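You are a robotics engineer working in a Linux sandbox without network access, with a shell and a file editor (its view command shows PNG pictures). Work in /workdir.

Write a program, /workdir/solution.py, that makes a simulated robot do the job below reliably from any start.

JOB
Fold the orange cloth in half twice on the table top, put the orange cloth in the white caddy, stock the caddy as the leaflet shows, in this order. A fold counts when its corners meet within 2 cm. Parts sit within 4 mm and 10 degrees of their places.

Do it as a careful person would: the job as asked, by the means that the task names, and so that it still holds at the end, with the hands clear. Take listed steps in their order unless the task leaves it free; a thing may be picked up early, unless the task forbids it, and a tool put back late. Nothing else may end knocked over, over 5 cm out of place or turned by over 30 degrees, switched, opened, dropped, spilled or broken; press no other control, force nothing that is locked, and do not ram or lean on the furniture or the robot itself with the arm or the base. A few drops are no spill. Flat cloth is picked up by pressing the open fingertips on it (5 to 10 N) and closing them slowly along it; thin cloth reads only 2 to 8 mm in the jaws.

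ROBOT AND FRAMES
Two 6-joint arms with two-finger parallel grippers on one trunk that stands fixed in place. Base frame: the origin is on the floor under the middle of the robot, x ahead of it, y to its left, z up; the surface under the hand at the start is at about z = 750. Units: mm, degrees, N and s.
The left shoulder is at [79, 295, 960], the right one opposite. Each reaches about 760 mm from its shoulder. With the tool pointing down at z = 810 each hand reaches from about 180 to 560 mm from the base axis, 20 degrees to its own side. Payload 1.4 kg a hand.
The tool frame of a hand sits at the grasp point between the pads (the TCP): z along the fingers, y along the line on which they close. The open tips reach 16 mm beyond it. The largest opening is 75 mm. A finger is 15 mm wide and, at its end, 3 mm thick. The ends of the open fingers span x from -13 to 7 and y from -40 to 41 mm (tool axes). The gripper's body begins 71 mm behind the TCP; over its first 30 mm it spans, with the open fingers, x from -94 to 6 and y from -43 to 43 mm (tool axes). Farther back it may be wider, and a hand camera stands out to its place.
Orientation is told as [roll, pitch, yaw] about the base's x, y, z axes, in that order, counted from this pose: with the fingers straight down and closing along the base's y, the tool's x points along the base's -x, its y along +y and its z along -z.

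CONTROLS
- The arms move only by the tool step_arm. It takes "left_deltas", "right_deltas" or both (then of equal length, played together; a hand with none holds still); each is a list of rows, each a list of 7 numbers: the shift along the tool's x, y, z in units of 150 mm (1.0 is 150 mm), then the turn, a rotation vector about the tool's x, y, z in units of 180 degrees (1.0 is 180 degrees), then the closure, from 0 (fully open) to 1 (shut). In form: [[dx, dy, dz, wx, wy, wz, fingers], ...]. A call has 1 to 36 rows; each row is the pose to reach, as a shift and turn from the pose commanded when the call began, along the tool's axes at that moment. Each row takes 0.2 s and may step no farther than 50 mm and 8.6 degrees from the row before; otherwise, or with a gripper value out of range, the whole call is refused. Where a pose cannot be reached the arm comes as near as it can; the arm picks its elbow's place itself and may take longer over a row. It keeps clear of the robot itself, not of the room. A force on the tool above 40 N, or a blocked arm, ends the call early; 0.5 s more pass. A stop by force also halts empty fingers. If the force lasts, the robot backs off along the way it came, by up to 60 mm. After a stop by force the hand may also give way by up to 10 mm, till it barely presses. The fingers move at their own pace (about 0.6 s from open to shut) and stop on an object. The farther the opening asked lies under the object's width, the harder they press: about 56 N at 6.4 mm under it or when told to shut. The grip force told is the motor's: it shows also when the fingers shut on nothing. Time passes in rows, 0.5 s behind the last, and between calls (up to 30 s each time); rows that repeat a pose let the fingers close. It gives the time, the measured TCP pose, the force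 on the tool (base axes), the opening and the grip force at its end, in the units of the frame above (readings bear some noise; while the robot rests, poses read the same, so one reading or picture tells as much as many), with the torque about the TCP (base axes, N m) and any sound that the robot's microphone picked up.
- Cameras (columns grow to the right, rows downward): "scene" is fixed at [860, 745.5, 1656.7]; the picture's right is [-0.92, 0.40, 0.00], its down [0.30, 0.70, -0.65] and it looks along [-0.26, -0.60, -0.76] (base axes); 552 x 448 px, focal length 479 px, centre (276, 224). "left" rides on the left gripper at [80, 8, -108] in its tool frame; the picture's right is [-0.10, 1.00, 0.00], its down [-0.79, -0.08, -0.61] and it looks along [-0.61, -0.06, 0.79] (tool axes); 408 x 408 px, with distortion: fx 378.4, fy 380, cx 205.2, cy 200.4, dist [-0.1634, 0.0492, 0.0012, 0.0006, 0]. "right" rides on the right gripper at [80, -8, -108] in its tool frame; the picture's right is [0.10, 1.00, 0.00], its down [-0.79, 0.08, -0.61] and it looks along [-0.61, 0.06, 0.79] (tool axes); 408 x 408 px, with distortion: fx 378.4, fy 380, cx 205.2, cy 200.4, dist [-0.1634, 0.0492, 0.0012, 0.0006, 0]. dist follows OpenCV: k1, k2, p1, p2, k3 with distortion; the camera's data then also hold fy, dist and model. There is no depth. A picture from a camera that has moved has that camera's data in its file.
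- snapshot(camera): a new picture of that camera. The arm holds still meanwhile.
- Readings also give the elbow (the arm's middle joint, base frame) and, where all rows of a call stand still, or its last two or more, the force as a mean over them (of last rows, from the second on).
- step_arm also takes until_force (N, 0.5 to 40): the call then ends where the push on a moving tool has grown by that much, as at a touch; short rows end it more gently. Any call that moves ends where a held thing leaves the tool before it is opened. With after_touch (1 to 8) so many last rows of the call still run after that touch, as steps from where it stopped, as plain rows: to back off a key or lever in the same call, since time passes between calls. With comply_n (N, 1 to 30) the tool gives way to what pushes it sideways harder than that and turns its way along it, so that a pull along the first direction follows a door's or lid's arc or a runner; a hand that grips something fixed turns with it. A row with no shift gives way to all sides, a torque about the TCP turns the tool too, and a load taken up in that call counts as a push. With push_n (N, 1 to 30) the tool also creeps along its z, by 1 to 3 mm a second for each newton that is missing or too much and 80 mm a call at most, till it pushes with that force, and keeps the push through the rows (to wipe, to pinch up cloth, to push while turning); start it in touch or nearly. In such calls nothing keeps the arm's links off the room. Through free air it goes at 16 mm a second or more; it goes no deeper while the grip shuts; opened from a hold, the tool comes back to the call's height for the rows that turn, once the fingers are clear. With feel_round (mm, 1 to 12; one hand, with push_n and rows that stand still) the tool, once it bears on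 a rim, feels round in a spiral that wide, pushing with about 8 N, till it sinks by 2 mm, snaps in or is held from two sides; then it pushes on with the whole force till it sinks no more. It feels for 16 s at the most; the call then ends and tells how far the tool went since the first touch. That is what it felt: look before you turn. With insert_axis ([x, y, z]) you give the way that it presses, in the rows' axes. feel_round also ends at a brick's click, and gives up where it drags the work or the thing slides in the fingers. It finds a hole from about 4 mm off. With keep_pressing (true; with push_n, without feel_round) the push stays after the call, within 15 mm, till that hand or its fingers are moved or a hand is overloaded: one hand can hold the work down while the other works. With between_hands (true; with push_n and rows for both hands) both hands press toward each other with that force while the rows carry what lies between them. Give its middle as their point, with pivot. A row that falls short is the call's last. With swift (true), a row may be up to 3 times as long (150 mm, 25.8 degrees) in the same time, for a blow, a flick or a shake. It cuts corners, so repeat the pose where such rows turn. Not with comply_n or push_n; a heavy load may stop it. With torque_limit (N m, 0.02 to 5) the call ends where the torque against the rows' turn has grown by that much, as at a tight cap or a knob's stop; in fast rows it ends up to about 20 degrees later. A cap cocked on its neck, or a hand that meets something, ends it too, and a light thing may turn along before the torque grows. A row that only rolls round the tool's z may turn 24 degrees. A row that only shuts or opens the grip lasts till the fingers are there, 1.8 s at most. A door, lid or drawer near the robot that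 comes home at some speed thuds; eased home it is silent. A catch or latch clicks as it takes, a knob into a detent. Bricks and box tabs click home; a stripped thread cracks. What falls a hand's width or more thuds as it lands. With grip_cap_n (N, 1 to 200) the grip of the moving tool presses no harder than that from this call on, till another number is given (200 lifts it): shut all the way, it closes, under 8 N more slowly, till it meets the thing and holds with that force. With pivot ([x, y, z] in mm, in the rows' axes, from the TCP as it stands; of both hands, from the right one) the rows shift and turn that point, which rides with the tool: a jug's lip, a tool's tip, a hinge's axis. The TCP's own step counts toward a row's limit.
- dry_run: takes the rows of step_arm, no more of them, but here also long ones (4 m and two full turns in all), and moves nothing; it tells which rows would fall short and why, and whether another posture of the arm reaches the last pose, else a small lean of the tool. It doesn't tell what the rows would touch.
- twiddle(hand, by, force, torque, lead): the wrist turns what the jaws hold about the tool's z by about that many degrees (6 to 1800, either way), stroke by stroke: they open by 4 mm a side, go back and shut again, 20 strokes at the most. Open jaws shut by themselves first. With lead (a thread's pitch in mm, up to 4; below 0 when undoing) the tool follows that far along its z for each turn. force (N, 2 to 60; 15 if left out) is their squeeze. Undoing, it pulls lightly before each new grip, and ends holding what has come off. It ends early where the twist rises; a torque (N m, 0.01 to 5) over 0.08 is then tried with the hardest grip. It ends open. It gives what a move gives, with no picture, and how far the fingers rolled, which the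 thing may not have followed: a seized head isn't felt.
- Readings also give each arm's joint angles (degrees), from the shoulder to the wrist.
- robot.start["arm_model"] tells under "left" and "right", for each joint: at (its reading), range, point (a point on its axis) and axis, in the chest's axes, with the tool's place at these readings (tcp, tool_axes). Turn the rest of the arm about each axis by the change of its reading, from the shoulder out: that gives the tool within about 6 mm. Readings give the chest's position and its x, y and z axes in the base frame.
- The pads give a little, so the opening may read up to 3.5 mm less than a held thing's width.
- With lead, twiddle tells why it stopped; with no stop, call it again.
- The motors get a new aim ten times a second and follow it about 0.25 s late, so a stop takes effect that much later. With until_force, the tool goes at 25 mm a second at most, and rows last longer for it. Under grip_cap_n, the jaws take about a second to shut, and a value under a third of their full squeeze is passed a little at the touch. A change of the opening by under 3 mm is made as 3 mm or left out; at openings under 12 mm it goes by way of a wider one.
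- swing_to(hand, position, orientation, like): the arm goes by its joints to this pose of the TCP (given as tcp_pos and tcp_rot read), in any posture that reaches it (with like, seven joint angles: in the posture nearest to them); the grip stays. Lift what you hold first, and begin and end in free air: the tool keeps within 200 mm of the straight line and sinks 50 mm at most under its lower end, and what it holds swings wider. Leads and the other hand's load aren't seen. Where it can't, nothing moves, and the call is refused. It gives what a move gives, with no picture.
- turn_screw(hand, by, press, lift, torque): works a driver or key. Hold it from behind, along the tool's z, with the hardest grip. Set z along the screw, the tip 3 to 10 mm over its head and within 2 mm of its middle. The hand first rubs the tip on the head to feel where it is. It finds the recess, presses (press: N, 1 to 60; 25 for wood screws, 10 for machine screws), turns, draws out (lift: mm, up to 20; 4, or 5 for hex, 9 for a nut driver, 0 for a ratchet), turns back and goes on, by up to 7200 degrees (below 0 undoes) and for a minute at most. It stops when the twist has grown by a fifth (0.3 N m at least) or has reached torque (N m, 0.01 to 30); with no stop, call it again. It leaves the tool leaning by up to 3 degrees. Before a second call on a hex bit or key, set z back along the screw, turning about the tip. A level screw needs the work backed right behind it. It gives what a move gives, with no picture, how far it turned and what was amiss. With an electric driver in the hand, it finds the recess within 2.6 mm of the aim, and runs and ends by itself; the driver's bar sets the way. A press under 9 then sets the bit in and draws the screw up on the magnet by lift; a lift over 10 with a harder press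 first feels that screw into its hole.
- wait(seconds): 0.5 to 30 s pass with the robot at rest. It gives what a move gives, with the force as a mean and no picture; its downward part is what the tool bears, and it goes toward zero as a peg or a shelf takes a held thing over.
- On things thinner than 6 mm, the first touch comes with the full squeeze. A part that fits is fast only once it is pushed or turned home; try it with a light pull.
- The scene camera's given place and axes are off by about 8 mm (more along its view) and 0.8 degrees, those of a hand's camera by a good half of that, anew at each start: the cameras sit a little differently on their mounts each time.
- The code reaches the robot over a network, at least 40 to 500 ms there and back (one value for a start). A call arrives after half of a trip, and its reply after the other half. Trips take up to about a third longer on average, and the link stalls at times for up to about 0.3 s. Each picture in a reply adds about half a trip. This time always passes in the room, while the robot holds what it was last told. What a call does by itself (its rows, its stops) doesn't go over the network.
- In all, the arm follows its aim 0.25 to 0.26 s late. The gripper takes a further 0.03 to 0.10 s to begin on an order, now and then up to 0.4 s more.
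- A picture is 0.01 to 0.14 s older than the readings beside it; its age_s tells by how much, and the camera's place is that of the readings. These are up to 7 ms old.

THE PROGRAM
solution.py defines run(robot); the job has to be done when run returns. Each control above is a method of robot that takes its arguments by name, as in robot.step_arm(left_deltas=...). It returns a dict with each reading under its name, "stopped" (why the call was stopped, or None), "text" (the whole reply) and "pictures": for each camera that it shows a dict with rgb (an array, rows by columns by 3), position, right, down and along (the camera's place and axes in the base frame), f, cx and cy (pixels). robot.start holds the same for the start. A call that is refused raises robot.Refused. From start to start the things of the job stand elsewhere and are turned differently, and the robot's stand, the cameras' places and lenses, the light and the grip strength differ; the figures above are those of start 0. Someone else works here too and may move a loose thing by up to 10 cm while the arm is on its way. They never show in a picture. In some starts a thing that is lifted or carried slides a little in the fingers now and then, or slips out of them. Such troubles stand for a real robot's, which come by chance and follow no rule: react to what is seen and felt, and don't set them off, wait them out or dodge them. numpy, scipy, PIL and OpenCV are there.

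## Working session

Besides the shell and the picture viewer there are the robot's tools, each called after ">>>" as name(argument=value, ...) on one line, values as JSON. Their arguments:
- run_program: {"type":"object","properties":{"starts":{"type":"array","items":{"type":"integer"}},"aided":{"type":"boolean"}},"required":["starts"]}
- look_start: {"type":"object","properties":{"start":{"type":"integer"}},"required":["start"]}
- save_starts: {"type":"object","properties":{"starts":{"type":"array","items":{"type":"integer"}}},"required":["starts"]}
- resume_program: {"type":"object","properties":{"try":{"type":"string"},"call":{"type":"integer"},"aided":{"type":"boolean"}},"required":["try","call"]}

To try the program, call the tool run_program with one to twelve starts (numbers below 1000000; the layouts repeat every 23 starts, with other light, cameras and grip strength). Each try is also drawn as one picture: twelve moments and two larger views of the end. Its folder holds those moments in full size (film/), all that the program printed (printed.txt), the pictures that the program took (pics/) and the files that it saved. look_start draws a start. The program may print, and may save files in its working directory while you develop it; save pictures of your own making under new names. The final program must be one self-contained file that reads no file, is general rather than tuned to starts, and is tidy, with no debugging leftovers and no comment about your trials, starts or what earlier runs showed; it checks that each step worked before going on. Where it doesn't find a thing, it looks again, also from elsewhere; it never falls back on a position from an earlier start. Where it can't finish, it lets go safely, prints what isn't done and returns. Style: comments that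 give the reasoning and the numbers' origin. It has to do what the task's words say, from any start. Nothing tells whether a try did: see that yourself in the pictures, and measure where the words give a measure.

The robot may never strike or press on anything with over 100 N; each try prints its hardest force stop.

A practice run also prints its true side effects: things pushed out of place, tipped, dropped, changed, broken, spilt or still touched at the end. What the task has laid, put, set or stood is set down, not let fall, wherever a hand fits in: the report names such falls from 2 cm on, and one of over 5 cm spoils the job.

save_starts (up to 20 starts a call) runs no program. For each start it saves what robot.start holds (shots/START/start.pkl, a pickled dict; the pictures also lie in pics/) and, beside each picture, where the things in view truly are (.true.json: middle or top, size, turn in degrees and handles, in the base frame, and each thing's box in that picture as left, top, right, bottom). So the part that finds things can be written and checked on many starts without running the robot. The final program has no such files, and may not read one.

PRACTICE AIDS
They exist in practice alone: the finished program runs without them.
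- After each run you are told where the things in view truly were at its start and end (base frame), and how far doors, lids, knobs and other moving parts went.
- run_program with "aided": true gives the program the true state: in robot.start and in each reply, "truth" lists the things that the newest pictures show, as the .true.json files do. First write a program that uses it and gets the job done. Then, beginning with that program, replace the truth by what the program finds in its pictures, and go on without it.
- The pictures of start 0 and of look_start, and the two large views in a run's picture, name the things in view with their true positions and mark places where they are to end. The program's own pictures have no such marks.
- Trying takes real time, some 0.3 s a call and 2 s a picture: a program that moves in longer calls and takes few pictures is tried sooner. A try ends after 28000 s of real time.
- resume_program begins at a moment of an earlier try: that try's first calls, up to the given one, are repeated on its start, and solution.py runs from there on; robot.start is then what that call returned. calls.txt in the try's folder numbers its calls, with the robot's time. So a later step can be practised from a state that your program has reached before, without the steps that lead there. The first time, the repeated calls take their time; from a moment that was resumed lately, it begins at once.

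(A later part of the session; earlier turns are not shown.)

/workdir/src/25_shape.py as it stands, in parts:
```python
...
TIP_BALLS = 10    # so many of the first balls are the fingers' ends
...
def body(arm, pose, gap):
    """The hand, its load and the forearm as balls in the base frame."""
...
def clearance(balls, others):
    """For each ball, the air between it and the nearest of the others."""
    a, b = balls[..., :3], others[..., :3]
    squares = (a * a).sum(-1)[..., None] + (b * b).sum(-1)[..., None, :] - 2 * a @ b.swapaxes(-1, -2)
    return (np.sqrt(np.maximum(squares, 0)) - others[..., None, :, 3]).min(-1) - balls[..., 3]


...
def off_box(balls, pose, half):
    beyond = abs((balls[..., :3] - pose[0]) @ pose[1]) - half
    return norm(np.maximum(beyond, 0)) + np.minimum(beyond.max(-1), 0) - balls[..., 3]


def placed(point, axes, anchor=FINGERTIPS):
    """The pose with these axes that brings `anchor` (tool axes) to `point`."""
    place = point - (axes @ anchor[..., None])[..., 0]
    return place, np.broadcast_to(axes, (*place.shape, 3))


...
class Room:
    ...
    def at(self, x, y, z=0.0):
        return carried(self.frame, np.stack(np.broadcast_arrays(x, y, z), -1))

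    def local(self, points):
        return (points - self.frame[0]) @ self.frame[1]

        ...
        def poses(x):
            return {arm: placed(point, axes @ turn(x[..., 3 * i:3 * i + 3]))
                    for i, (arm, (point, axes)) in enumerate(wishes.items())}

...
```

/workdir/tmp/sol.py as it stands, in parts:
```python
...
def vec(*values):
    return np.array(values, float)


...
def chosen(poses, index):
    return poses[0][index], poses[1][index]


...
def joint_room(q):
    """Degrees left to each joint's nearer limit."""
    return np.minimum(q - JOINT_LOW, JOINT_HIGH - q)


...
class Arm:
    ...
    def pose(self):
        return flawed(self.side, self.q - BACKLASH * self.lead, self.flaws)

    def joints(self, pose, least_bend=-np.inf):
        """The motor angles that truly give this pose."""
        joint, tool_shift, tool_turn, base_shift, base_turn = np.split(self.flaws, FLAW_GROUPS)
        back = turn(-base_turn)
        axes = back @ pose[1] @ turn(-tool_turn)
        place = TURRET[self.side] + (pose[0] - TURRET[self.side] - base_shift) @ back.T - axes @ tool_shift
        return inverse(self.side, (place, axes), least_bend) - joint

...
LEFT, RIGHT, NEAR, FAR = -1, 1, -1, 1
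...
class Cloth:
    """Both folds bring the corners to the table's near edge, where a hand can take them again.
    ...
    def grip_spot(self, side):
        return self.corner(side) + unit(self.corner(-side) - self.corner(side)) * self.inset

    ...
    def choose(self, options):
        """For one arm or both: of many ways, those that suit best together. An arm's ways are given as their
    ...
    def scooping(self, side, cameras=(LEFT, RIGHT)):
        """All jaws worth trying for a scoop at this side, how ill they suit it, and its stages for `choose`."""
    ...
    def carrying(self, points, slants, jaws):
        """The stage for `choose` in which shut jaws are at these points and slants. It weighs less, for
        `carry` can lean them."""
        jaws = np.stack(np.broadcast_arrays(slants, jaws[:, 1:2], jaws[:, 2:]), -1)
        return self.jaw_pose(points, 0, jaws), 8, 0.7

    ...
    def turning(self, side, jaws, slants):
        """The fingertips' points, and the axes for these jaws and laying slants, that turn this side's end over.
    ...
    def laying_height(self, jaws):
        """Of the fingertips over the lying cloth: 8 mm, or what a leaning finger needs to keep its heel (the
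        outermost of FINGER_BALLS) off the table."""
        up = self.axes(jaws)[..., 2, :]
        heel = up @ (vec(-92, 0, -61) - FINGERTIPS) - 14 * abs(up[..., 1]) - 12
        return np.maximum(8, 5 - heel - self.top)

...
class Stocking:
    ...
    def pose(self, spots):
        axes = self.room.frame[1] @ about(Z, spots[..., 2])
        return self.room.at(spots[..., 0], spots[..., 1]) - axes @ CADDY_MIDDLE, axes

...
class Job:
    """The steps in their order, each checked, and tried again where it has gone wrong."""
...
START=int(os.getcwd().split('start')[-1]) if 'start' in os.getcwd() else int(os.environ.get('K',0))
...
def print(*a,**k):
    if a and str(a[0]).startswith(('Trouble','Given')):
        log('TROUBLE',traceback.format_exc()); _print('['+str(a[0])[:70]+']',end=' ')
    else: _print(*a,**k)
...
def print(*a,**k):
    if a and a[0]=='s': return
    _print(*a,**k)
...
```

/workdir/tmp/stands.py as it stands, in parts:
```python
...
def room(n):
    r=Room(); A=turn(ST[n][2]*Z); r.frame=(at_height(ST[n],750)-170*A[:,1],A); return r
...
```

```bash
cd /workdir; cat mk.sh; cat > h4.sh <<'EOF'
./mk.sh exp/h4.py "$@"
(python fake.py 13 20 21 16 6 17 2 12 2>&1 | grep -a "^scoop" > tmp/o1.txt ) &
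python fake.py 4 18 0 1 3 5 7 22 2>&1 | grep -a "^scoop" > tmp/o2.txt; wait
paste -d' ' <(printf '%s\n' 13 20 21 16 6 17 2 12) tmp/o1.txt;  paste -d' ' <(printf '%s\n' 4 18 0 1 3 5 7 22) tmp/o2.txt
EOF
bash h4.sh | sed 's/\.//g; s/  */ /g' | cut -c1-330
```

```text
#!/bin/bash
# mk.sh [exp/file.py] : tmp/sol.py = all modules + debug helpers (+ experiment); tmp/lib.py = modules alone
cat src/*.py > tmp/lib.py
cat src/*.py exp/dbg.py exp/hooks.py $@ exp/tail.py > tmp/sol.py
13 scoop [40 0] [ 25 -40] 220 F1 l [27 0 1]->[27 -0] r [ 27 -40 1]->[ 27 -40] || scoop [ 30 -40] 220 F2 l [70 42 1]->[69 42] table#30:9 || 
20 scoop [40 0] [ 25 -40] 220 F1 l [27 0 1]->[27 -0] r [ 27 -40 1]->[ 27 -40] || scoop [ 35 -40] 220 F2 l [70 42 1]->[69 42] table#30:9 || 
21 scoop [40 0] [ 25 -40] 220 F1 l [27 0 1]->[27 -0] r [ 27 -40 1]->[ 27 -40] || scoop [ 30 -40] 220 F2 l [70 42 1]->[69 42] table#30:9 || 
16 scoop [40 0] [ 25 -30] 220 F1 l [27 0 1]->[27 -0] r [ 27 -30 1]->[ 27 -30] || scoop [ 30 -10] 310 F2 l [60 17 1]->[60 17] || 
6 scoop [40 30] [ 40 -10] 220 F1 l [27 30 -1]->[27 30] r [ 27 -10 1]->[ 27 -10] || scoop [ 35 -10] 220 F2 r [40 17 1]->[40 17] || 
17 scoop [40 30] [ 40 -10] 220 F1 l [27 30 -1]->[27 30] r [ 27 -10 1]->[ 27 -10] || scoop [ 35 -10] 220 F2 r [40 17 1]->[40 17] || 
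2 scoop [40 0] [ 40 -30] 220 F1 l [27 0 1]->[27 -0] r [ 27 -30 1]->[ 27 -30] || scoop [45 10] 220 F2 l [ 40 -17 -1]->[ 39 -17] beam#51:8 || 
12 scoop [40 0] [ 40 -30] 220 F1 l [27 0 1]->[27 -0] r [ 27 -30 1]->[ 31 -30] funne#58:5 || scoop [45 10] 220 F2 l [ 40 -17 -1]->[ 39 -17] beam#51:8 || 
4 scoop [40 10] [ 25 -20] 220 F1 l [27 10 1]->[27 10] r [ 27 -20 1]->[ 27 -20] || scoop [ 30 -10] 310 F2 l [60 17 1]->[60 17] || 
18 scoop [40 10] [ 25 -20] 220 F1 l [27 10 1]->[27 10] r [ 27 -20 1]->[ 27 -20] || scoop [ 30 -10] 310 F2 l [60 17 1]->[60 17] || 
0 scoop [40 0] [ 40 -30] 220 F1 l [27 0 1]->[27 -0] r [ 27 -30 1]->[ 27 -30] || scoop [ 35 -10] 220 F2 l [70 17 1]->[70 17] || 
1 scoop [40 0] [ 40 -30] 220 F1 l [27 0 1]->[27 -0] r [ 27 -30 1]->[ 27 -30] || scoop [ 40 -10] 220 F2 l [70 17 1]->[70 17] || 
3 scoop [ 40 -10] [ 40 -40] 220 F1 l [ 27 -10 1]->[ 27 -10] r [ 27 -40 1]->[ 27 -40] || scoop [ 40 -10] 220 F2 l [70 17 1]->[70 17] || 
5 scoop [ 40 -10] [ 50 -40] 220 F1 l [ 27 -10 1]->[ 27 -10] r [ 27 -40 1]->[ 45 -37] water#58:-19 || scoop [ 40 -10] 310 F2 l [70 17 1]->[70 17] || 
7 scoop [ 40 -10] [ 40 -40] 220 F1 l [ 27 -10 1]->[ 27 -10] r [ 27 -40 1]->[ 27 -40] || scoop [ 40 -10] 310 F2 l [70 17 1]->[70 17] || 
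22 scoop [40 0] [ 40 -30] 220 F1 l [27 0 1]->[27 -0] r [ 27 -30 1]->[ 27 -30] || scoop [ 40 -10] 220 F2 l [70 17 1]->[70 17] || 
```

```bash
cd /workdir; cat exp/h1.py
```

```text
_pt=Cloth.plan_turn
def explain(s,side,arm,jaws,laying):
    _,_,scoop=s.scooping(side,(-side,)); J=jaws[None]
    way=s.scoop_way(side,J[:,0])[:,[0,2,3,6],:3]
    st=[(s.jaw_pose(way[:,:3],70,J[:,None]),70),(s.jaw_pose(way[:,3:],30,J[:,None]),30),(s.jaw_pose(way[:,3:],4,J[:,None]),4)]
    over,axes=s.turning(side,J,laying[None,0]); st.append((placed(s.room.at(*over.T),axes),8))
    points=np.r_[s.grip_spot(-side),s.top]+vec((0,14,0),(0,-20,0),(0,52,40))+s.laying_height(laying)*Z
    st.append(s.carrying(points,np.c_[laying[0],laying[0],25],laying[None])[:2])
    for (poses,gap),n in zip(st,'scoop mid shut turn lay'.split()):
        for k in range(poses[0].shape[1]):
            p=chosen(poses,(0,k)); q=arm.joints(p); b=body(arm,p,gap); beam=off_box(body(arm,forward(arm.side,q),gap),*s.room.boxes['beam'][0])
            air=s.room.air(b)
            print(n,k,'q',q.round(),'room',joint_room(q).min().round(),joint_room(q).argmin(),'air',air.min().round(),air.argmin(),'beam',beam.min().round(),beam.argmin(),'strain',s.room.strain(arm,p,gap,('right','left')).round())
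def plan_turn(s,side):
    s.room.frame=true_frame(); s.corners[(side+1)//2,1]=-21; s.corners[(1-side)//2,1]=-3; r=_pt(s,side); print(); print(side,s.inset,round(r[0]),r[1].side,r[2],r[3],s.corners.ravel(),s.laying_height(r[3])); explain(s,side,*r[1:]); return r
Cloth.plan_turn=plan_turn
Cloth.bring=lambda *a:1/0
```

```bash
cd /workdir; cat > exp/h5.py <<'EOF'
def culprit(room,arm,pose,gap=4,but=()):
    b=body(arm,pose,gap); out=[]
    q=arm.joints(pose)
    if joint_room(q).min()<6: out.append(f'j{joint_room(q).argmin()}:{joint_room(q).min():.0f}')
    for n,t in room.things.items():
        c=clearance(b,t)-room.berth
        if c.min()<5: out.append(f'{n[:5]}#{c.argmin()}:{c.min():.0f}')
    for n,bs in room.boxes.items():
        c=np.min([off_box(b,*x) for x in bs],0)
        if n=='table': c+=4; c[:TIP_BALLS]=100
        if c.min()<5 and n not in but: out.append(f'{n}#{c.argmin()}:{c.min():.0f}')
    return out
def table(s):
    s.layers=2
    for side in (LEFT,RIGHT):
      for inset in (22,40):
        s.inset=inset
        for arm in s.kit.arms:
          for sl in (50,60,70):
            jaws,costs,scoop=s.scooping(side,(-side,)); slants=np.full(len(jaws),sl)
            laying=np.c_[slants,np.clip(-jaws[:,1],-42,42),-jaws[:,2]]; heights=s.laying_height(laying); costs=costs+(heights/12)**2
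            points=np.r_[s.grip_spot(-side),s.top]+vec((0,14,0),(0,-20,0),(0,52,40))+heights[:,None,None]*Z
            over,axes=s.turning(side,jaws,slants)
            stages=(*scoop,(placed(s.room.at(*over.T),axes),8,.3,'beam'),s.carrying(points,np.c_[slants,slants,0*slants+25],laying))
            c,n=s.choose({arm:(costs,*stages)}); n=n[arm]
            if c>600: continue
            out=[]
            for (poses,gap,w,*but),nm in zip(stages,'scoop mid shut turn lay'.split()):
                for k in range(poses[0].shape[1]):
                    cu=culprit(s.room,arm,chosen(poses,(n,k)),gap,but)
                    if cu: out.append(f'{nm}{k}:'+','.join(cu))
            print('X',side,inset,arm.side,sl,round(c),jaws[n],*out)
    raise KeyError
Cloth.first_fold=table
EOF
./mk.sh exp/h5.py; python fake.py 6 2 2>&1 | grep -a "^X\|time" | cut -c1-250
```

```text
X -1 22 right 50 186 [45. 10.  1.] lay0:j2:5,turre#61:-1 lay1:j2:-2,turre#61:-31,beam#51:-2
X -1 40 right 50 94 [45. 10.  1.] lay1:j2:0,turre#61:-22,beam#51:-2
X 1 22 right 50 30 [ 35. -10.  -1.] lay1:beam#51:-2
X 1 40 right 50 30 [ 35. -20.  -1.] lay1:beam#52:-2
6 time 41 cpu 3.3
X -1 22 left 50 159 [45. 10.  1.] lay0:beam#60:3 lay1:j2:1,turre#61:-18,beam#51:-7
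X -1 40 left 50 49 [55. 10.  1.] turn3:j3:5 lay1:j2:2,turre#61:-16,beam#51:1
X 1 22 left 50 39 [ 40. -10.  -1.] scoop2:funne#32:-9
X 1 22 left 60 39 [ 40. -10.  -1.] scoop2:funne#32:-9
X 1 22 left 70 39 [ 40. -10.  -1.] scoop2:funne#32:-9
X 1 40 left 50 25 [ 45. -10.  -1.] scoop1:beam#60:0 scoop2:funne#30:-4 turn3:j3:5
X 1 40 left 60 25 [ 45. -10.  -1.] scoop1:beam#60:0 scoop2:funne#30:-4
X 1 40 left 70 25 [ 45. -10.  -1.] scoop1:beam#60:0 scoop2:funne#30:-4
2 time 13 cpu 2.5
```

```bash
cd /workdir; sed -i 's/vec((0,14,0),(0,-20,0),(0,52,40))/vec((0,9,0),(0,-28,0),(0,52,40))/; s/np.c_\[slants,slants,0\*slants+25\]/np.c_[slants,0*slants+32,0*slants+25]/; s/for sl in (50,60,70)/for sl in (40,50,60,70)/' exp/h5.py; ./mk.sh exp/h5.py; python fake.py 6 2 16 4 2>&1 | grep -a "^X\|time" | cut -c1-250; grep -a "^.*##.*\(lay\|F2\)" runs/061_start2536/log.txt | head -20
```

```text
X -1 22 right 40 1 [45. 20.  1.]
X -1 22 right 50 12 [45. 10.  1.] lay0:j2:4,turre#61:-5
X -1 40 right 40 1 [45. 20.  1.]
X -1 40 right 50 5 [45. 10.  1.] lay0:j2:6,turre#61:3 lay1:j5:5
X 1 22 right 40 2 [ 35. -10.  -1.]
X 1 22 right 50 2 [ 35. -10.  -1.]
X 1 22 right 60 322 [ 35. -10.  -1.] lay0:beam#52:-15
X 1 40 right 40 2 [ 35. -20.  -1.]
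X 1 40 right 50 2 [ 35. -20.  -1.]
X 1 40 right 60 28 [ 35. -20.  -1.] lay0:beam#52:-2
X 1 40 right 70 324 [ 35. -20.  -1.] lay0:beam#52:-15
6 time 41 cpu 4.5
X -1 22 left 40 1 [45. 10.  1.]
X -1 22 left 50 3 [45. 10.  1.] lay0:beam#60:3
X -1 40 left 40 1 [50. 10.  1.]
X -1 40 left 50 2 [55. 10.  1.] turn3:j3:5 lay0:beam#60:5
X 1 22 left 40 40 [ 40. -10.  -1.] scoop2:funne#32:-9
X 1 22 left 50 39 [ 40. -10.  -1.] scoop2:funne#32:-9
X 1 22 left 60 39 [ 40. -10.  -1.] scoop2:funne#32:-9
X 1 22 left 70 39 [ 40. -10.  -1.] scoop2:funne#32:-9
X 1 40 left 40 32 [ 40. -10.  -1.] scoop2:funne#30:-12 turn3:j3:3
X 1 40 left 50 25 [ 45. -10.  -1.] scoop1:beam#60:0 scoop2:funne#30:-4 turn3:j3:5
X 1 40 left 60 25 [ 45. -10.  -1.] scoop1:beam#60:0 scoop2:funne#30:-4
X 1 40 left 70 25 [ 45. -10.  -1.] scoop1:beam#60:0 scoop2:funne#30:-4
2 time 13 cpu 3.6
X -1 22 left 40 515 [45. 10.  1.] turn3:j3:6 lay0:beam#53:-1 lay1:beam#53:-19
X -1 40 left 40 105 [40. 10.  1.] turn2:j3:5 turn3:j3:-0 lay1:beam#53:-6
X -1 40 left 50 233 [45. 10.  1.] turn2:j3:5 turn3:j3:-0 lay0:beam#51:-8 lay1:beam#53:-6
X 1 22 left 40 131 [ 30. -10.  -1.] scoop0:beam#31:-3 scoop1:beam#31:-3 shut0:beam#53:3
X 1 22 left 50 131 [ 30. -10.  -1.] scoop0:beam#31:-3 scoop1:beam#31:-3 shut0:beam#53:3
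X 1 22 left 60 132 [ 30. -10.  -1.] scoop0:beam#31:-3 scoop1:beam#31:-3 shut0:beam#53:3
X 1 22 left 70 134 [ 30. -10.  -1.] scoop0:beam#31:-3 scoop1:beam#31:-3 shut0:beam#53:3 turn4:j3:4
X 1 40 left 40 11 [ 30. -10.  -1.] turn3:j3:1
X 1 40 left 50 6 [ 30. -10.  -1.] turn3:j3:3 turn4:j3:5
X 1 40 left 60 8 [ 30. -10.  -1.] turn3:j3:5 turn4:j3:2
X 1 40 left 70 19 [ 35. -10.  -1.] turn4:j3:0 turn5:j3:4
16 time 91 cpu 10.7
X -1 22 left 40 525 [55. 10.  1.] turn2:j3:2 turn3:j3:3 lay0:beam#53:-1 lay1:beam#53:-19
X -1 40 left 40 160 [55. 10.  1.] turn2:j3:-4 turn3:j3:-2 lay1:beam#53:-6
X -1 40 left 50 304 [55. 10.  1.] turn2:j3:-3 turn3:j3:-5 turn4:j3:3 lay0:beam#51:-8 lay1:beam#53:-6
X 1 22 left 40 138 [ 30. -10.  -1.] scoop0:beam#31:-3 scoop1:beam#31:-3 shut0:beam#53:3 turn3:j3:2
X 1 22 left 50 132 [ 30. -10.  -1.] scoop0:beam#31:-3 scoop1:beam#31:-3 shut0:beam#53:3 turn3:j3:5
X 1 22 left 60 132 [ 30. -10.  -1.] scoop0:beam#31:-3 scoop1:beam#31:-3 shut0:beam#53:3 turn4:j3:5
X 1 22 left 70 135 [ 30. -10.  -1.] scoop0:beam#31:-3 scoop1:beam#31:-3 shut0:beam#53:3 turn4:j3:3
X 1 40 left 40 21 [ 30. -20.  -1.] scoop1:beam#51:-0
X 1 40 left 50 21 [ 30. -20.  -1.] scoop1:beam#51:-0
X 1 40 left 60 18 [ 30. -10.  -1.] turn3:j3:4 turn4:j3:0
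X 1 40 left 70 21 [ 30. -20.  -1.] scoop1:beam#51:-0
4 time 40 cpu 3.9
 146.5 c74 ## lay {-1: array([141.9,  14. ]), 1: array([382.2,   7.9])} 0.3s
 217.9 c108 ## lay {-1: array([140.1,  -3.2])} 0.1s
```

```bash
cd /workdir; cat > exp/h6.py <<'EOF'
def cc(s):
    print('X',START,*[f"{p.name[:3]}{'' if p.upright else '_'}{s.room.local(p.pose[0])[:2].round().astype(int)}" for p in s.kit.parts]); raise KeyError
Job.clear_cloth=cc
EOF
./mk.sh exp/h6.py; (python fake.py $(seq 0 11) 2>&1 | grep -a "^X" > tmp/o1.txt) & python fake.py $(seq 12 22) 2>&1 | grep -a "^X" > tmp/o2.txt; wait; cat tmp/o1.txt tmp/o2.txt; grep -n "OUTLINES" -A12 src/60_parts.py | head -30
```

```text
X 0 spr[453  46] ref[484 129] wat[530  87] fun[499 198] bru[564 187]
X 1 spr[560  96] ref[480 125] wat[448  34] fun[481 218] bru[547 218]
X 2 spr[540 145] ref[554  78] wat[499  79] fun[455  41] bru[547 215]
X 3 spr[484 132] ref[546  61] wat[457  78] fun[507 200] bru[571 183]
X 4 spr[582 162] ref_[436 125] wat[516 128] fun[494 219] bru[559 220]
X 5 spr[569 145] ref_[453 116] wat[530  26] fun[451 227] bru[576 215]
X 6 spr_[442  78] ref[478 135] wat[540  52] fun[522 200] bru[586 186]
X 7 spr_[580  89] ref[519 132] wat[520  67] fun[459 207] bru[561 207]
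X 8 spr[581 134] ref[516 142] wat[537  71] fun[449 244] bru[575 203]
X 9 spr_[600  92] ref[576 157] wat[475  75] fun[454 246] bru[558 205]
X 10 spr_[590 184] ref_[437 118] wat[552  57] fun[476 206] bru[540 218]
X 11 spr_[602  92] ref[499 133] wat[531  63] fun[450  70] bru[569 204]
X 12 spr[462 236] ref[575  84] wat[470 143] fun[452  31] bru[559 202]
X 13 spr[567 150] ref[584  79] wat_[448 159] fun[508 225] bru[574 219]
X 14 spr_[441  19] ref[474 102] wat_[607 148] fun[449 236] bru[558 205]
X 15 spr_[586 186] ref_[436  47] wat_[598 103] fun[479 211] bru[545 217]
X 16 spr[574 167] ref_[433 150] wat[474  55] fun[492 212] bru[557 210]
X 17 spr[477  59] ref[447 124] wat[562  74] fun[456 188] bru[521 202]
X 18 spr[558 140] ref[462  58] wat[525  67] fun[455 251] bru[573 183]
X 19 spr[541 172] ref[554  97] wat[482  59] fun[457 137] bru[547 224]
X 20 spr[590 133] ref_[450 114] wat[497  52] fun[497 202] bru[562 212]
X 21 spr[574 116] ref_[600  56] wat[491  41] fun[480 116] bru[559 187]
X 22 spr[592 149] ref[456  59] wat[457 153] fun[489 217] bru[555 212]
20:OUTLINES = {
21-    "spray": [(1, 13.3, "yellow"), (17, 13.3, None), (17, 15.5, "blue"), (20, 15.5, "white"), (41.2, 15.5, "blue"),
22-              (51.2, 15.5, None), (51.2, 13.3, "yellow"), (62, 13.3, None), (70, 11, "blue"), (88, 11, None),
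23-              (92, 7, "blue"), (112, 7, None), (116, 7, None)],
24-    "refill bottle": bottle("yellow"),
25-    "water bottle": bottle("red"),
26-    "funnel": [(0, 4, "amber"), (31.5, 5, "amber"), (51, 23, "amber"), (62, 23, "amber")],
27-    "brush": [(0, 6.2, "green"), (33, 6.2, "green"), (70, 6.2, "green"), (78, 4.5, None), (79, 6.5, None),
28-              (113, 6.5, None)]}
29-
30-
31-def ramp(value, middle, width):
32-    return np.clip((value - middle) / width + 0.5, 0, 1)
--
58:        *sizes, self.colours = zip(*OUTLINES[name])
59-        self.heights, self.radii = np.array(sizes, float)
60-        self.length, self.radius = self.heights[-1], self.radii.max()
61-        self.slim = self.radii[0] < 10    # it stands only in a hole, or barely
62-        self.bands = [(*self.heights[i:i + 2], *self.radii[i:i + 2], colour)
63-                      for i, colour in enumerate(self.colours[:-1]) if colour]
64-
65-    @property
66-    def upright(self):
67-        return self.pose[1][2, 2] > 0.9
68-
69-    def resting(self, place, axis):
70-        """The pose, standing or lying, in which the part rests at a place with its length about along `axis`."""
```

```bash
cd /workdir; cat tmp/f4.py; python tmp/f4.py 043 061
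```

```text
import sys,re,glob,numpy as np
np.set_printoptions(suppress=True,linewidth=220,precision=0)
def T(l): return np.array([[float(x) for x in c.split(',')] for c in l.split(' T ')[-1].split()[:4]])
def V(l): return [np.array(x.replace(',',' ').split(),float) for x in re.findall(r'\[([^\[\]()]*)\]',l)]
for fold in (0,1):
  print('fold',fold+1); A=[]
  for d in sorted(sum([glob.glob(f'/workdir/runs/{r}_start*') for r in sys.argv[1:]],[])):
    L=[l.replace('array','') for l in open(d+'/log.txt')]
    fr=[i for i,l in enumerate(L) if 'STATE free' in l]; la=[i for i,l in enumerate(L) if 'STATE laid' in l]
    if len(fr)<=fold: continue
    a,f=la[fold],fr[fold]; sk=max(i for i in range(a) if '## seek' in L[i]); rb=max(i for i in range(sk) if '## rim_below' in L[i])
    sc=max(i for i in range(a) if 'STATE scooped' in L[i]); me=max(i for i in range(sc) if '## measure' in L[i])
    seen=dict(zip(map(int,re.findall(r'(-?1): ',L[sk])),V(L[sk]))); v=V(L[a]); K,P,Q=T(L[rb]),T(L[a]),T(L[f])
    if fold==0:
      out=[]
      for k,(side,top,bot) in enumerate(((-1,0,3),(1,1,2))):
        tip,hook=v[3*k],v[3*k+1]; e=seen.get(side,np.full(2,np.nan))-K[bot,:2]
        row=np.r_[e,(P-K)[bot,:2],P[top]-tip,hook,(Q-P)[top,:2],(Q[top]-Q[bot])[:2]]; out.append(row)
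        print(d[-4:],side,'seen-true',row[:2],'lying moved',row[2:4],'held-tip',row[4:7],'hook',hook,'fell',row[9:11],'off',row[11:],'lying',K[bot,:2],'jaws',v[3*k+2])
      A.append(out)
    else:
      side=-next(iter(seen)) if seen else 1; o=[3,0,1,2] if side==1 else [2,1,0,3]; tip,hook=v[:2]; m=np.array((side,1)); M=T(L[me])
      row=np.r_[(seen.get(-side,np.full(2,np.nan))-K[o[0],:2])*m,(P-K)[o[0],:2]*m,(P[o[3]]-tip)[:2]*m,(P[o[2]]-tip)[:2]*m,hook*m,(Q-P)[o[3],:2]*m,(Q[o[3]]-Q[o[0]])[:2]*m,(M[o[2]]-M[o[3]])[:2]*m]
      print(d[-4:],side,'seen-true',row[:2],'lying moved',row[2:4],'outer-tip',row[4:6],'inner-tip',row[6:8],'hook',row[8:10],'fell',row[10:12],'off',row[12:14],'pre',row[14:],'jaws',v[2]); A.append(row)
  print(np.nanmean(A,0)); print(np.nanstd(A,0))
fold 1
2507 -1 seen-true [-2.  0.] lying moved [-1.  3.] held-tip [-19.  -1.   7.] hook [-22. -10.] fell [  1. -12.] off [ 8. -1.] lying [156.  18.] jaws [26. -0.  1.]
2507 1 seen-true [-2. -4.] lying moved [-4.  0.] held-tip [16. -5. 17.] hook [ 20. -19.] fell [  7. -17.] off [ 7. 13.] lying [397.  20.] jaws [ 27. -30.   1.]
2511 -1 seen-true [-4. -0.] lying moved [-1.  1.] held-tip [-18.  -3.   9.] hook [-21. -13.] fell [  2. -16.] off [7. 6.] lying [153.   7.] jaws [32. 10.  1.]
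2511 1 seen-true [-2.  3.] lying moved [0. 0.] held-tip [25. -2. 13.] hook [ 22. -11.] fell [ 4. -7.] off [ 8. 19.] lying [392.   4.] jaws [ 20. -12.   1.]
2514 -1 seen-true [-0.  1.] lying moved [-2.  2.] held-tip [-16.  -6.  10.] hook [-18. -14.] fell [  0. -13.] off [9. 3.] lying [137.  13.] jaws [ 30. -10.   1.]
2514 1 seen-true [ 3. -2.] lying moved [2. 0.] held-tip [18. 15.  8.] hook [ 25. -11.] fell [  1. -15.] off [ 3. 17.] lying [378.   0.] jaws [-22. -25.   1.]
2515 -1 seen-true [-2.  1.] lying moved [-4.  7.] held-tip [-19.  -5.  12.] hook [-22. -16.] fell [  0. -15.] off [ 9. -3.] lying [156.  17.] jaws [25.  0.  1.]
2515 1 seen-true [-2. -4.] lying moved [-1.  0.] held-tip [27. -2. 10.] hook [ 26. -13.] fell [  3. -14.] off [ 3. 10.] lying [397.  22.] jaws [ 27. -31.   1.]
2523 -1 seen-true [ 1. -1.] lying moved [-1.  2.] held-tip [-20.  -3.  12.] hook [-21. -14.] fell [ -2. -12.] off [9. 2.] lying [141.  25.] jaws [13.  2.  1.]
2523 1 seen-true [ 2. -1.] lying moved [0. 0.] held-tip [19. -8. 15.] hook [ 24. -15.] fell [ 3. -3.] off [ 5. 19.] lying [381.   9.] jaws [ 37. -21.   1.]
2524 -1 seen-true [-1. -0.] lying moved [2. 6.] held-tip [-16.  -1.   5.] hook [-18. -10.] fell [ -1. -13.] off [4. 2.] lying [143.   8.] jaws [26. 30. -1.]
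2524 1 seen-true [4. 1.] lying moved [-1.  5.] held-tip [15. -6. 11.] hook [ 20. -14.] fell [  1. -11.] off [7. 6.] lying [384.   4.] jaws [ 26. -10.   1.]
2526 -1 seen-true [1. 0.] lying moved [-1.  1.] held-tip [-20.  -6.   9.] hook [-19. -15.] fell [ -1. -13.] off [5. 2.] lying [142.  28.] jaws [ 27. -10.   1.]
2526 1 seen-true [ 0. -4.] lying moved [-4. -2.] held-tip [22. -1.  4.] hook [26. -8.] fell [  3. -10.] off [ 4. 11.] lying [383.  16.] jaws [ 27. -41.   1.]
2527 -1 seen-true [1. 0.] lying moved [-4.  9.] held-tip [-22.  -6.  16.] hook [-23. -15.] fell [  1. -14.] off [ 8. -8.] lying [173.   8.] jaws [27. -0.  1.]
2527 1 seen-true [ 2. -1.] lying moved [ 1. -4.] held-tip [20.  3. 16.] hook [ 22. -16.] fell [  9. -36.] off [8. 4.] lying [411.  36.] jaws [-10. -33.   1.]
2530 -1 seen-true [-3. -1.] lying moved [-4.  5.] held-tip [-19.  -7.  19.] hook [-22. -16.] fell [ -9. -15.] off [ 0. -1.] lying [143.  29.] jaws [25.  0.  1.]
2530 1 seen-true [ -4. -11.] lying moved [0. 0.] held-tip [14. -9. 21.] hook [24. -7.] fell [  1. -15.] off [-10. -13.] lying [384.  14.] jaws [ 27. -31.   1.]
2531 -1 seen-true [3. 0.] lying moved [-1.  1.] held-tip [-25.  -5.  12.] hook [-22. -14.] fell [ -5. -12.] off [-1.  3.] lying [136.  20.] jaws [ 27. -10.   1.]
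2531 1 seen-true [ 4. -4.] lying moved [-1. -2.] held-tip [16. -0.  5.] hook [22. -6.] fell [  3. -10.] off [0. 7.] lying [376.   9.] jaws [ 27. -40.   1.]
2534 -1 seen-true [-6. -0.] lying moved [-2.  0.] held-tip [-11.  -6.  14.] hook [-25.  -8.] fell [ -5. -12.] off [12.  0.] lying [146.  12.] jaws [34. 11.  1.]
2534 1 seen-true [-5.  3.] lying moved [-1. -1.] held-tip [27. -3. 12.] hook [ 24. -13.] fell [ 5. -6.] off [ 6. 17.] lying [386.   2.] jaws [ 19. -12.   1.]
2536 -1 seen-true [ 4. -1.] lying moved [3. 2.] held-tip [-21.  -4.  14.] hook [-18. -14.] fell [ -1. -12.] off [-1.  5.] lying [136.  15.] jaws [24. 21. -1.]
2536 1 seen-true [3. 2.] lying moved [-1.  4.] held-tip [17. -7. 12.] hook [ 22. -14.] fell [  0. -11.] off [2. 1.] lying [377.   4.] jaws [ 28. -10.   1.]
2543 -1 seen-true [0. 1.] lying moved [-2.  3.] held-tip [-11.  -6.  14.] hook [-20.  -9.] fell [ -2. -14.] off [1. 0.] lying [166.   0.] jaws [26. -0.  1.]
2543 1 seen-true [ 1. -2.] lying moved [0. 0.] held-tip [18. -8. 19.] hook [ 26. -16.] fell [ 14. -13.] off [-4.  1.] lying [405.  27.] jaws [ 27. -40.   1.]
2546 -1 seen-true [0. 0.] lying moved [0. 0.] held-tip [-22.  -4.  12.] hook [-21. -18.] fell [  1. -12.] off [ 1. 12.] lying [144.  24.] jaws [16.  5.  1.]
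2546 1 seen-true [-0. -2.] lying moved [-2.  0.] held-tip [20. -3. 16.] hook [ 24. -17.] fell [  1. -17.] off [-1.  8.] lying [385.  17.] jaws [ 14. -23.   1.]
2550 -1 seen-true [-2. -1.] lying moved [-3.  5.] held-tip [-18.  -7.  13.] hook [-20. -16.] fell [  0. -12.] off [1. 0.] lying [162.   9.] jaws [25.  0.  1.]
2550 1 seen-true [-1. -4.] lying moved [-4. -1.] held-tip [15.  6. 24.] hook [ 23. -12.] fell [11. -8.] off [ 1. 21.] lying [401.  31.] jaws [-13. -32.   1.]
2551 -1 seen-true [ 2. -0.] lying moved [-2.  1.] held-tip [-18.  -6.  15.] hook [-21. -14.] fell [ -4. -13.] off [-4.  6.] lying [154.  12.] jaws [26. -0.  1.]
2551 1 seen-true [-2. -4.] lying moved [0. 0.] held-tip [15. -8. 22.] hook [ 24. -16.] fell [ 12. -16.] off [-6. -4.] lying [393.  25.] jaws [ 27. -40.   1.]
[[ -1.  -0.  -1.   3. -18.  -5.  12. -21. -14.  -2. -13.   4.   2.]
 [  0.  -2.  -1.  -0.  19.  -2.  14.  23. -13.   5. -13.   2.   9.]]
[[2. 1. 2. 3. 4. 2. 3. 2. 3. 3. 1. 5. 4.]
 [3. 3. 2. 2. 4. 6. 6. 2. 3. 4. 7. 5. 9.]]
fold 2
2507 1 seen-true [ 2. -1.] lying moved [ 0. -4.] outer-tip [-16.  -8.] inner-tip [-16.  -5.] hook [ 22. -18.] fell [ 4. -2.] off [12. -2.] pre [ 7. 14.] jaws [69. 16.  1.]
2511 1 seen-true [-2. -1.] lying moved [-1. -4.] outer-tip [-46.  -9.] inner-tip [-50.  -4.] hook [ 42. -16.] fell [-1.  1.] off [-5. -1.] pre [ 8. 19.] jaws [69. 27.  1.]
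2514 1 seen-true [ 5. -1.] lying moved [ 0. -6.] outer-tip [-36. -12.] inner-tip [-33.  -5.] hook [ 30. -16.] fell [ 9. -5.] off [ 8. -9.] pre [ 5. 18.] jaws [69. 17.  1.]
2515 1 seen-true [ 0. -0.] lying moved [ -1. -12.] outer-tip [-21. -17.] inner-tip [-19. -14.] hook [ 23. -15.] fell [ 2. -2.] off [ 7. -5.] pre [ 4. 10.] jaws [70. 17.  1.]
2523 1 seen-true [ 4. -2.] lying moved [ -2. -15.] outer-tip [-39.  -9.] inner-tip [-41.  -4.] hook [ 30. -20.] fell [-5. 10.] off [-7. 20.] pre [ 8. 17.] jaws [50. 18.  1.]
2524 1 seen-true [ 6. -1.] lying moved [  3. -21.] outer-tip [-25.  -8.] inner-tip [-25. -12.] hook [ 24. -22.] fell [-1. -8.] off [ 0. 14.] pre [6. 6.] jaws [41. 19.  1.]
2526 1 seen-true [ 4. -0.] lying moved [-1. -8.] outer-tip [-26. -14.] inner-tip [-22. -14.] hook [ 22. -21.] fell [-1.  2.] off [1. 6.] pre [ 5. 12.] jaws [70. 19.  1.]
2527 1 seen-true [ 3. -4.] lying moved [  0. -10.] outer-tip [-10.  -3.] inner-tip [-16.  -9.] hook [ 24. -18.] fell [ 11. -56.] off [ 27. -43.] pre [8. 2.] jaws [19. 45.  1.]
2530 1 seen-true [-4.  0.] lying moved [-2. -3.] outer-tip [-25.   7.] inner-tip [-15. -20.] hook [ 21. -16.] fell [ 0. -1.] off [-6. 21.] pre [ -7. -10.] jaws [69. 18.  1.]
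2531 1 seen-true [5. 0.] lying moved [ 0. -1.] outer-tip [-29. -14.] inner-tip [-22. -18.] hook [ 22. -20.] fell [ 2. -3.] off [-3. -1.] pre [1. 8.] jaws [70. 17.  1.]
2534 1 seen-true [-4. -1.] lying moved [0. 0.] outer-tip [-44.  -4.] inner-tip [-47.   1.] hook [ 40. -20.] fell [0. 0.] off [-7.  8.] pre [ 8. 17.] jaws [69. 27.  1.]
2536 1 seen-true [0. 1.] lying moved [  2. -21.] outer-tip [-26.  -9.] inner-tip [-20. -16.] hook [ 21. -18.] fell [-3. -9.] off [-7.  3.] pre [2. 2.] jaws [40. 18.  1.]
2543 -1 seen-true [-4.  1.] lying moved [  2. -19.] outer-tip [-23.  -9.] inner-tip [-15. -17.] hook [ 24. -19.] fell [  5. -22.] off [ -1. -18.] pre [-0.  0.] jaws [ 30. -42.  -1.]
2546 1 seen-true [ 2. -0.] lying moved [-5. -9.] outer-tip [-36.  -3.] inner-tip [-29.  -8.] hook [ 29. -20.] fell [1. 0.] off [2. 8.] pre [-1.  9.] jaws [50. 17.  1.]
2550 1 seen-true [-1. -1.] lying moved [ -2. -10.] outer-tip [-29.  -4.] inner-tip [-18. -24.] hook [ 32. -16.] fell [  9. -25.] off [ 15. -27.] pre [ 2. 17.] jaws [40. 42.  1.]
2551 -1 seen-true [-3.  3.] lying moved [ -0. -22.] outer-tip [-19. -11.] inner-tip [-16. -15.] hook [ 23. -13.] fell [ 13. -18.] off [ 14. -16.] pre [4. 6.] jaws [ 30. -42.  -1.]
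[  1.  -0.  -0. -10. -28.  -8. -25. -11.  27. -18.   3.  -9.   3.  -3.   4.   9.]
[ 3.  1.  2.  7.  9.  6. 11.  7.  6.  2.  5. 15. 10. 17.  4.  8.]
```

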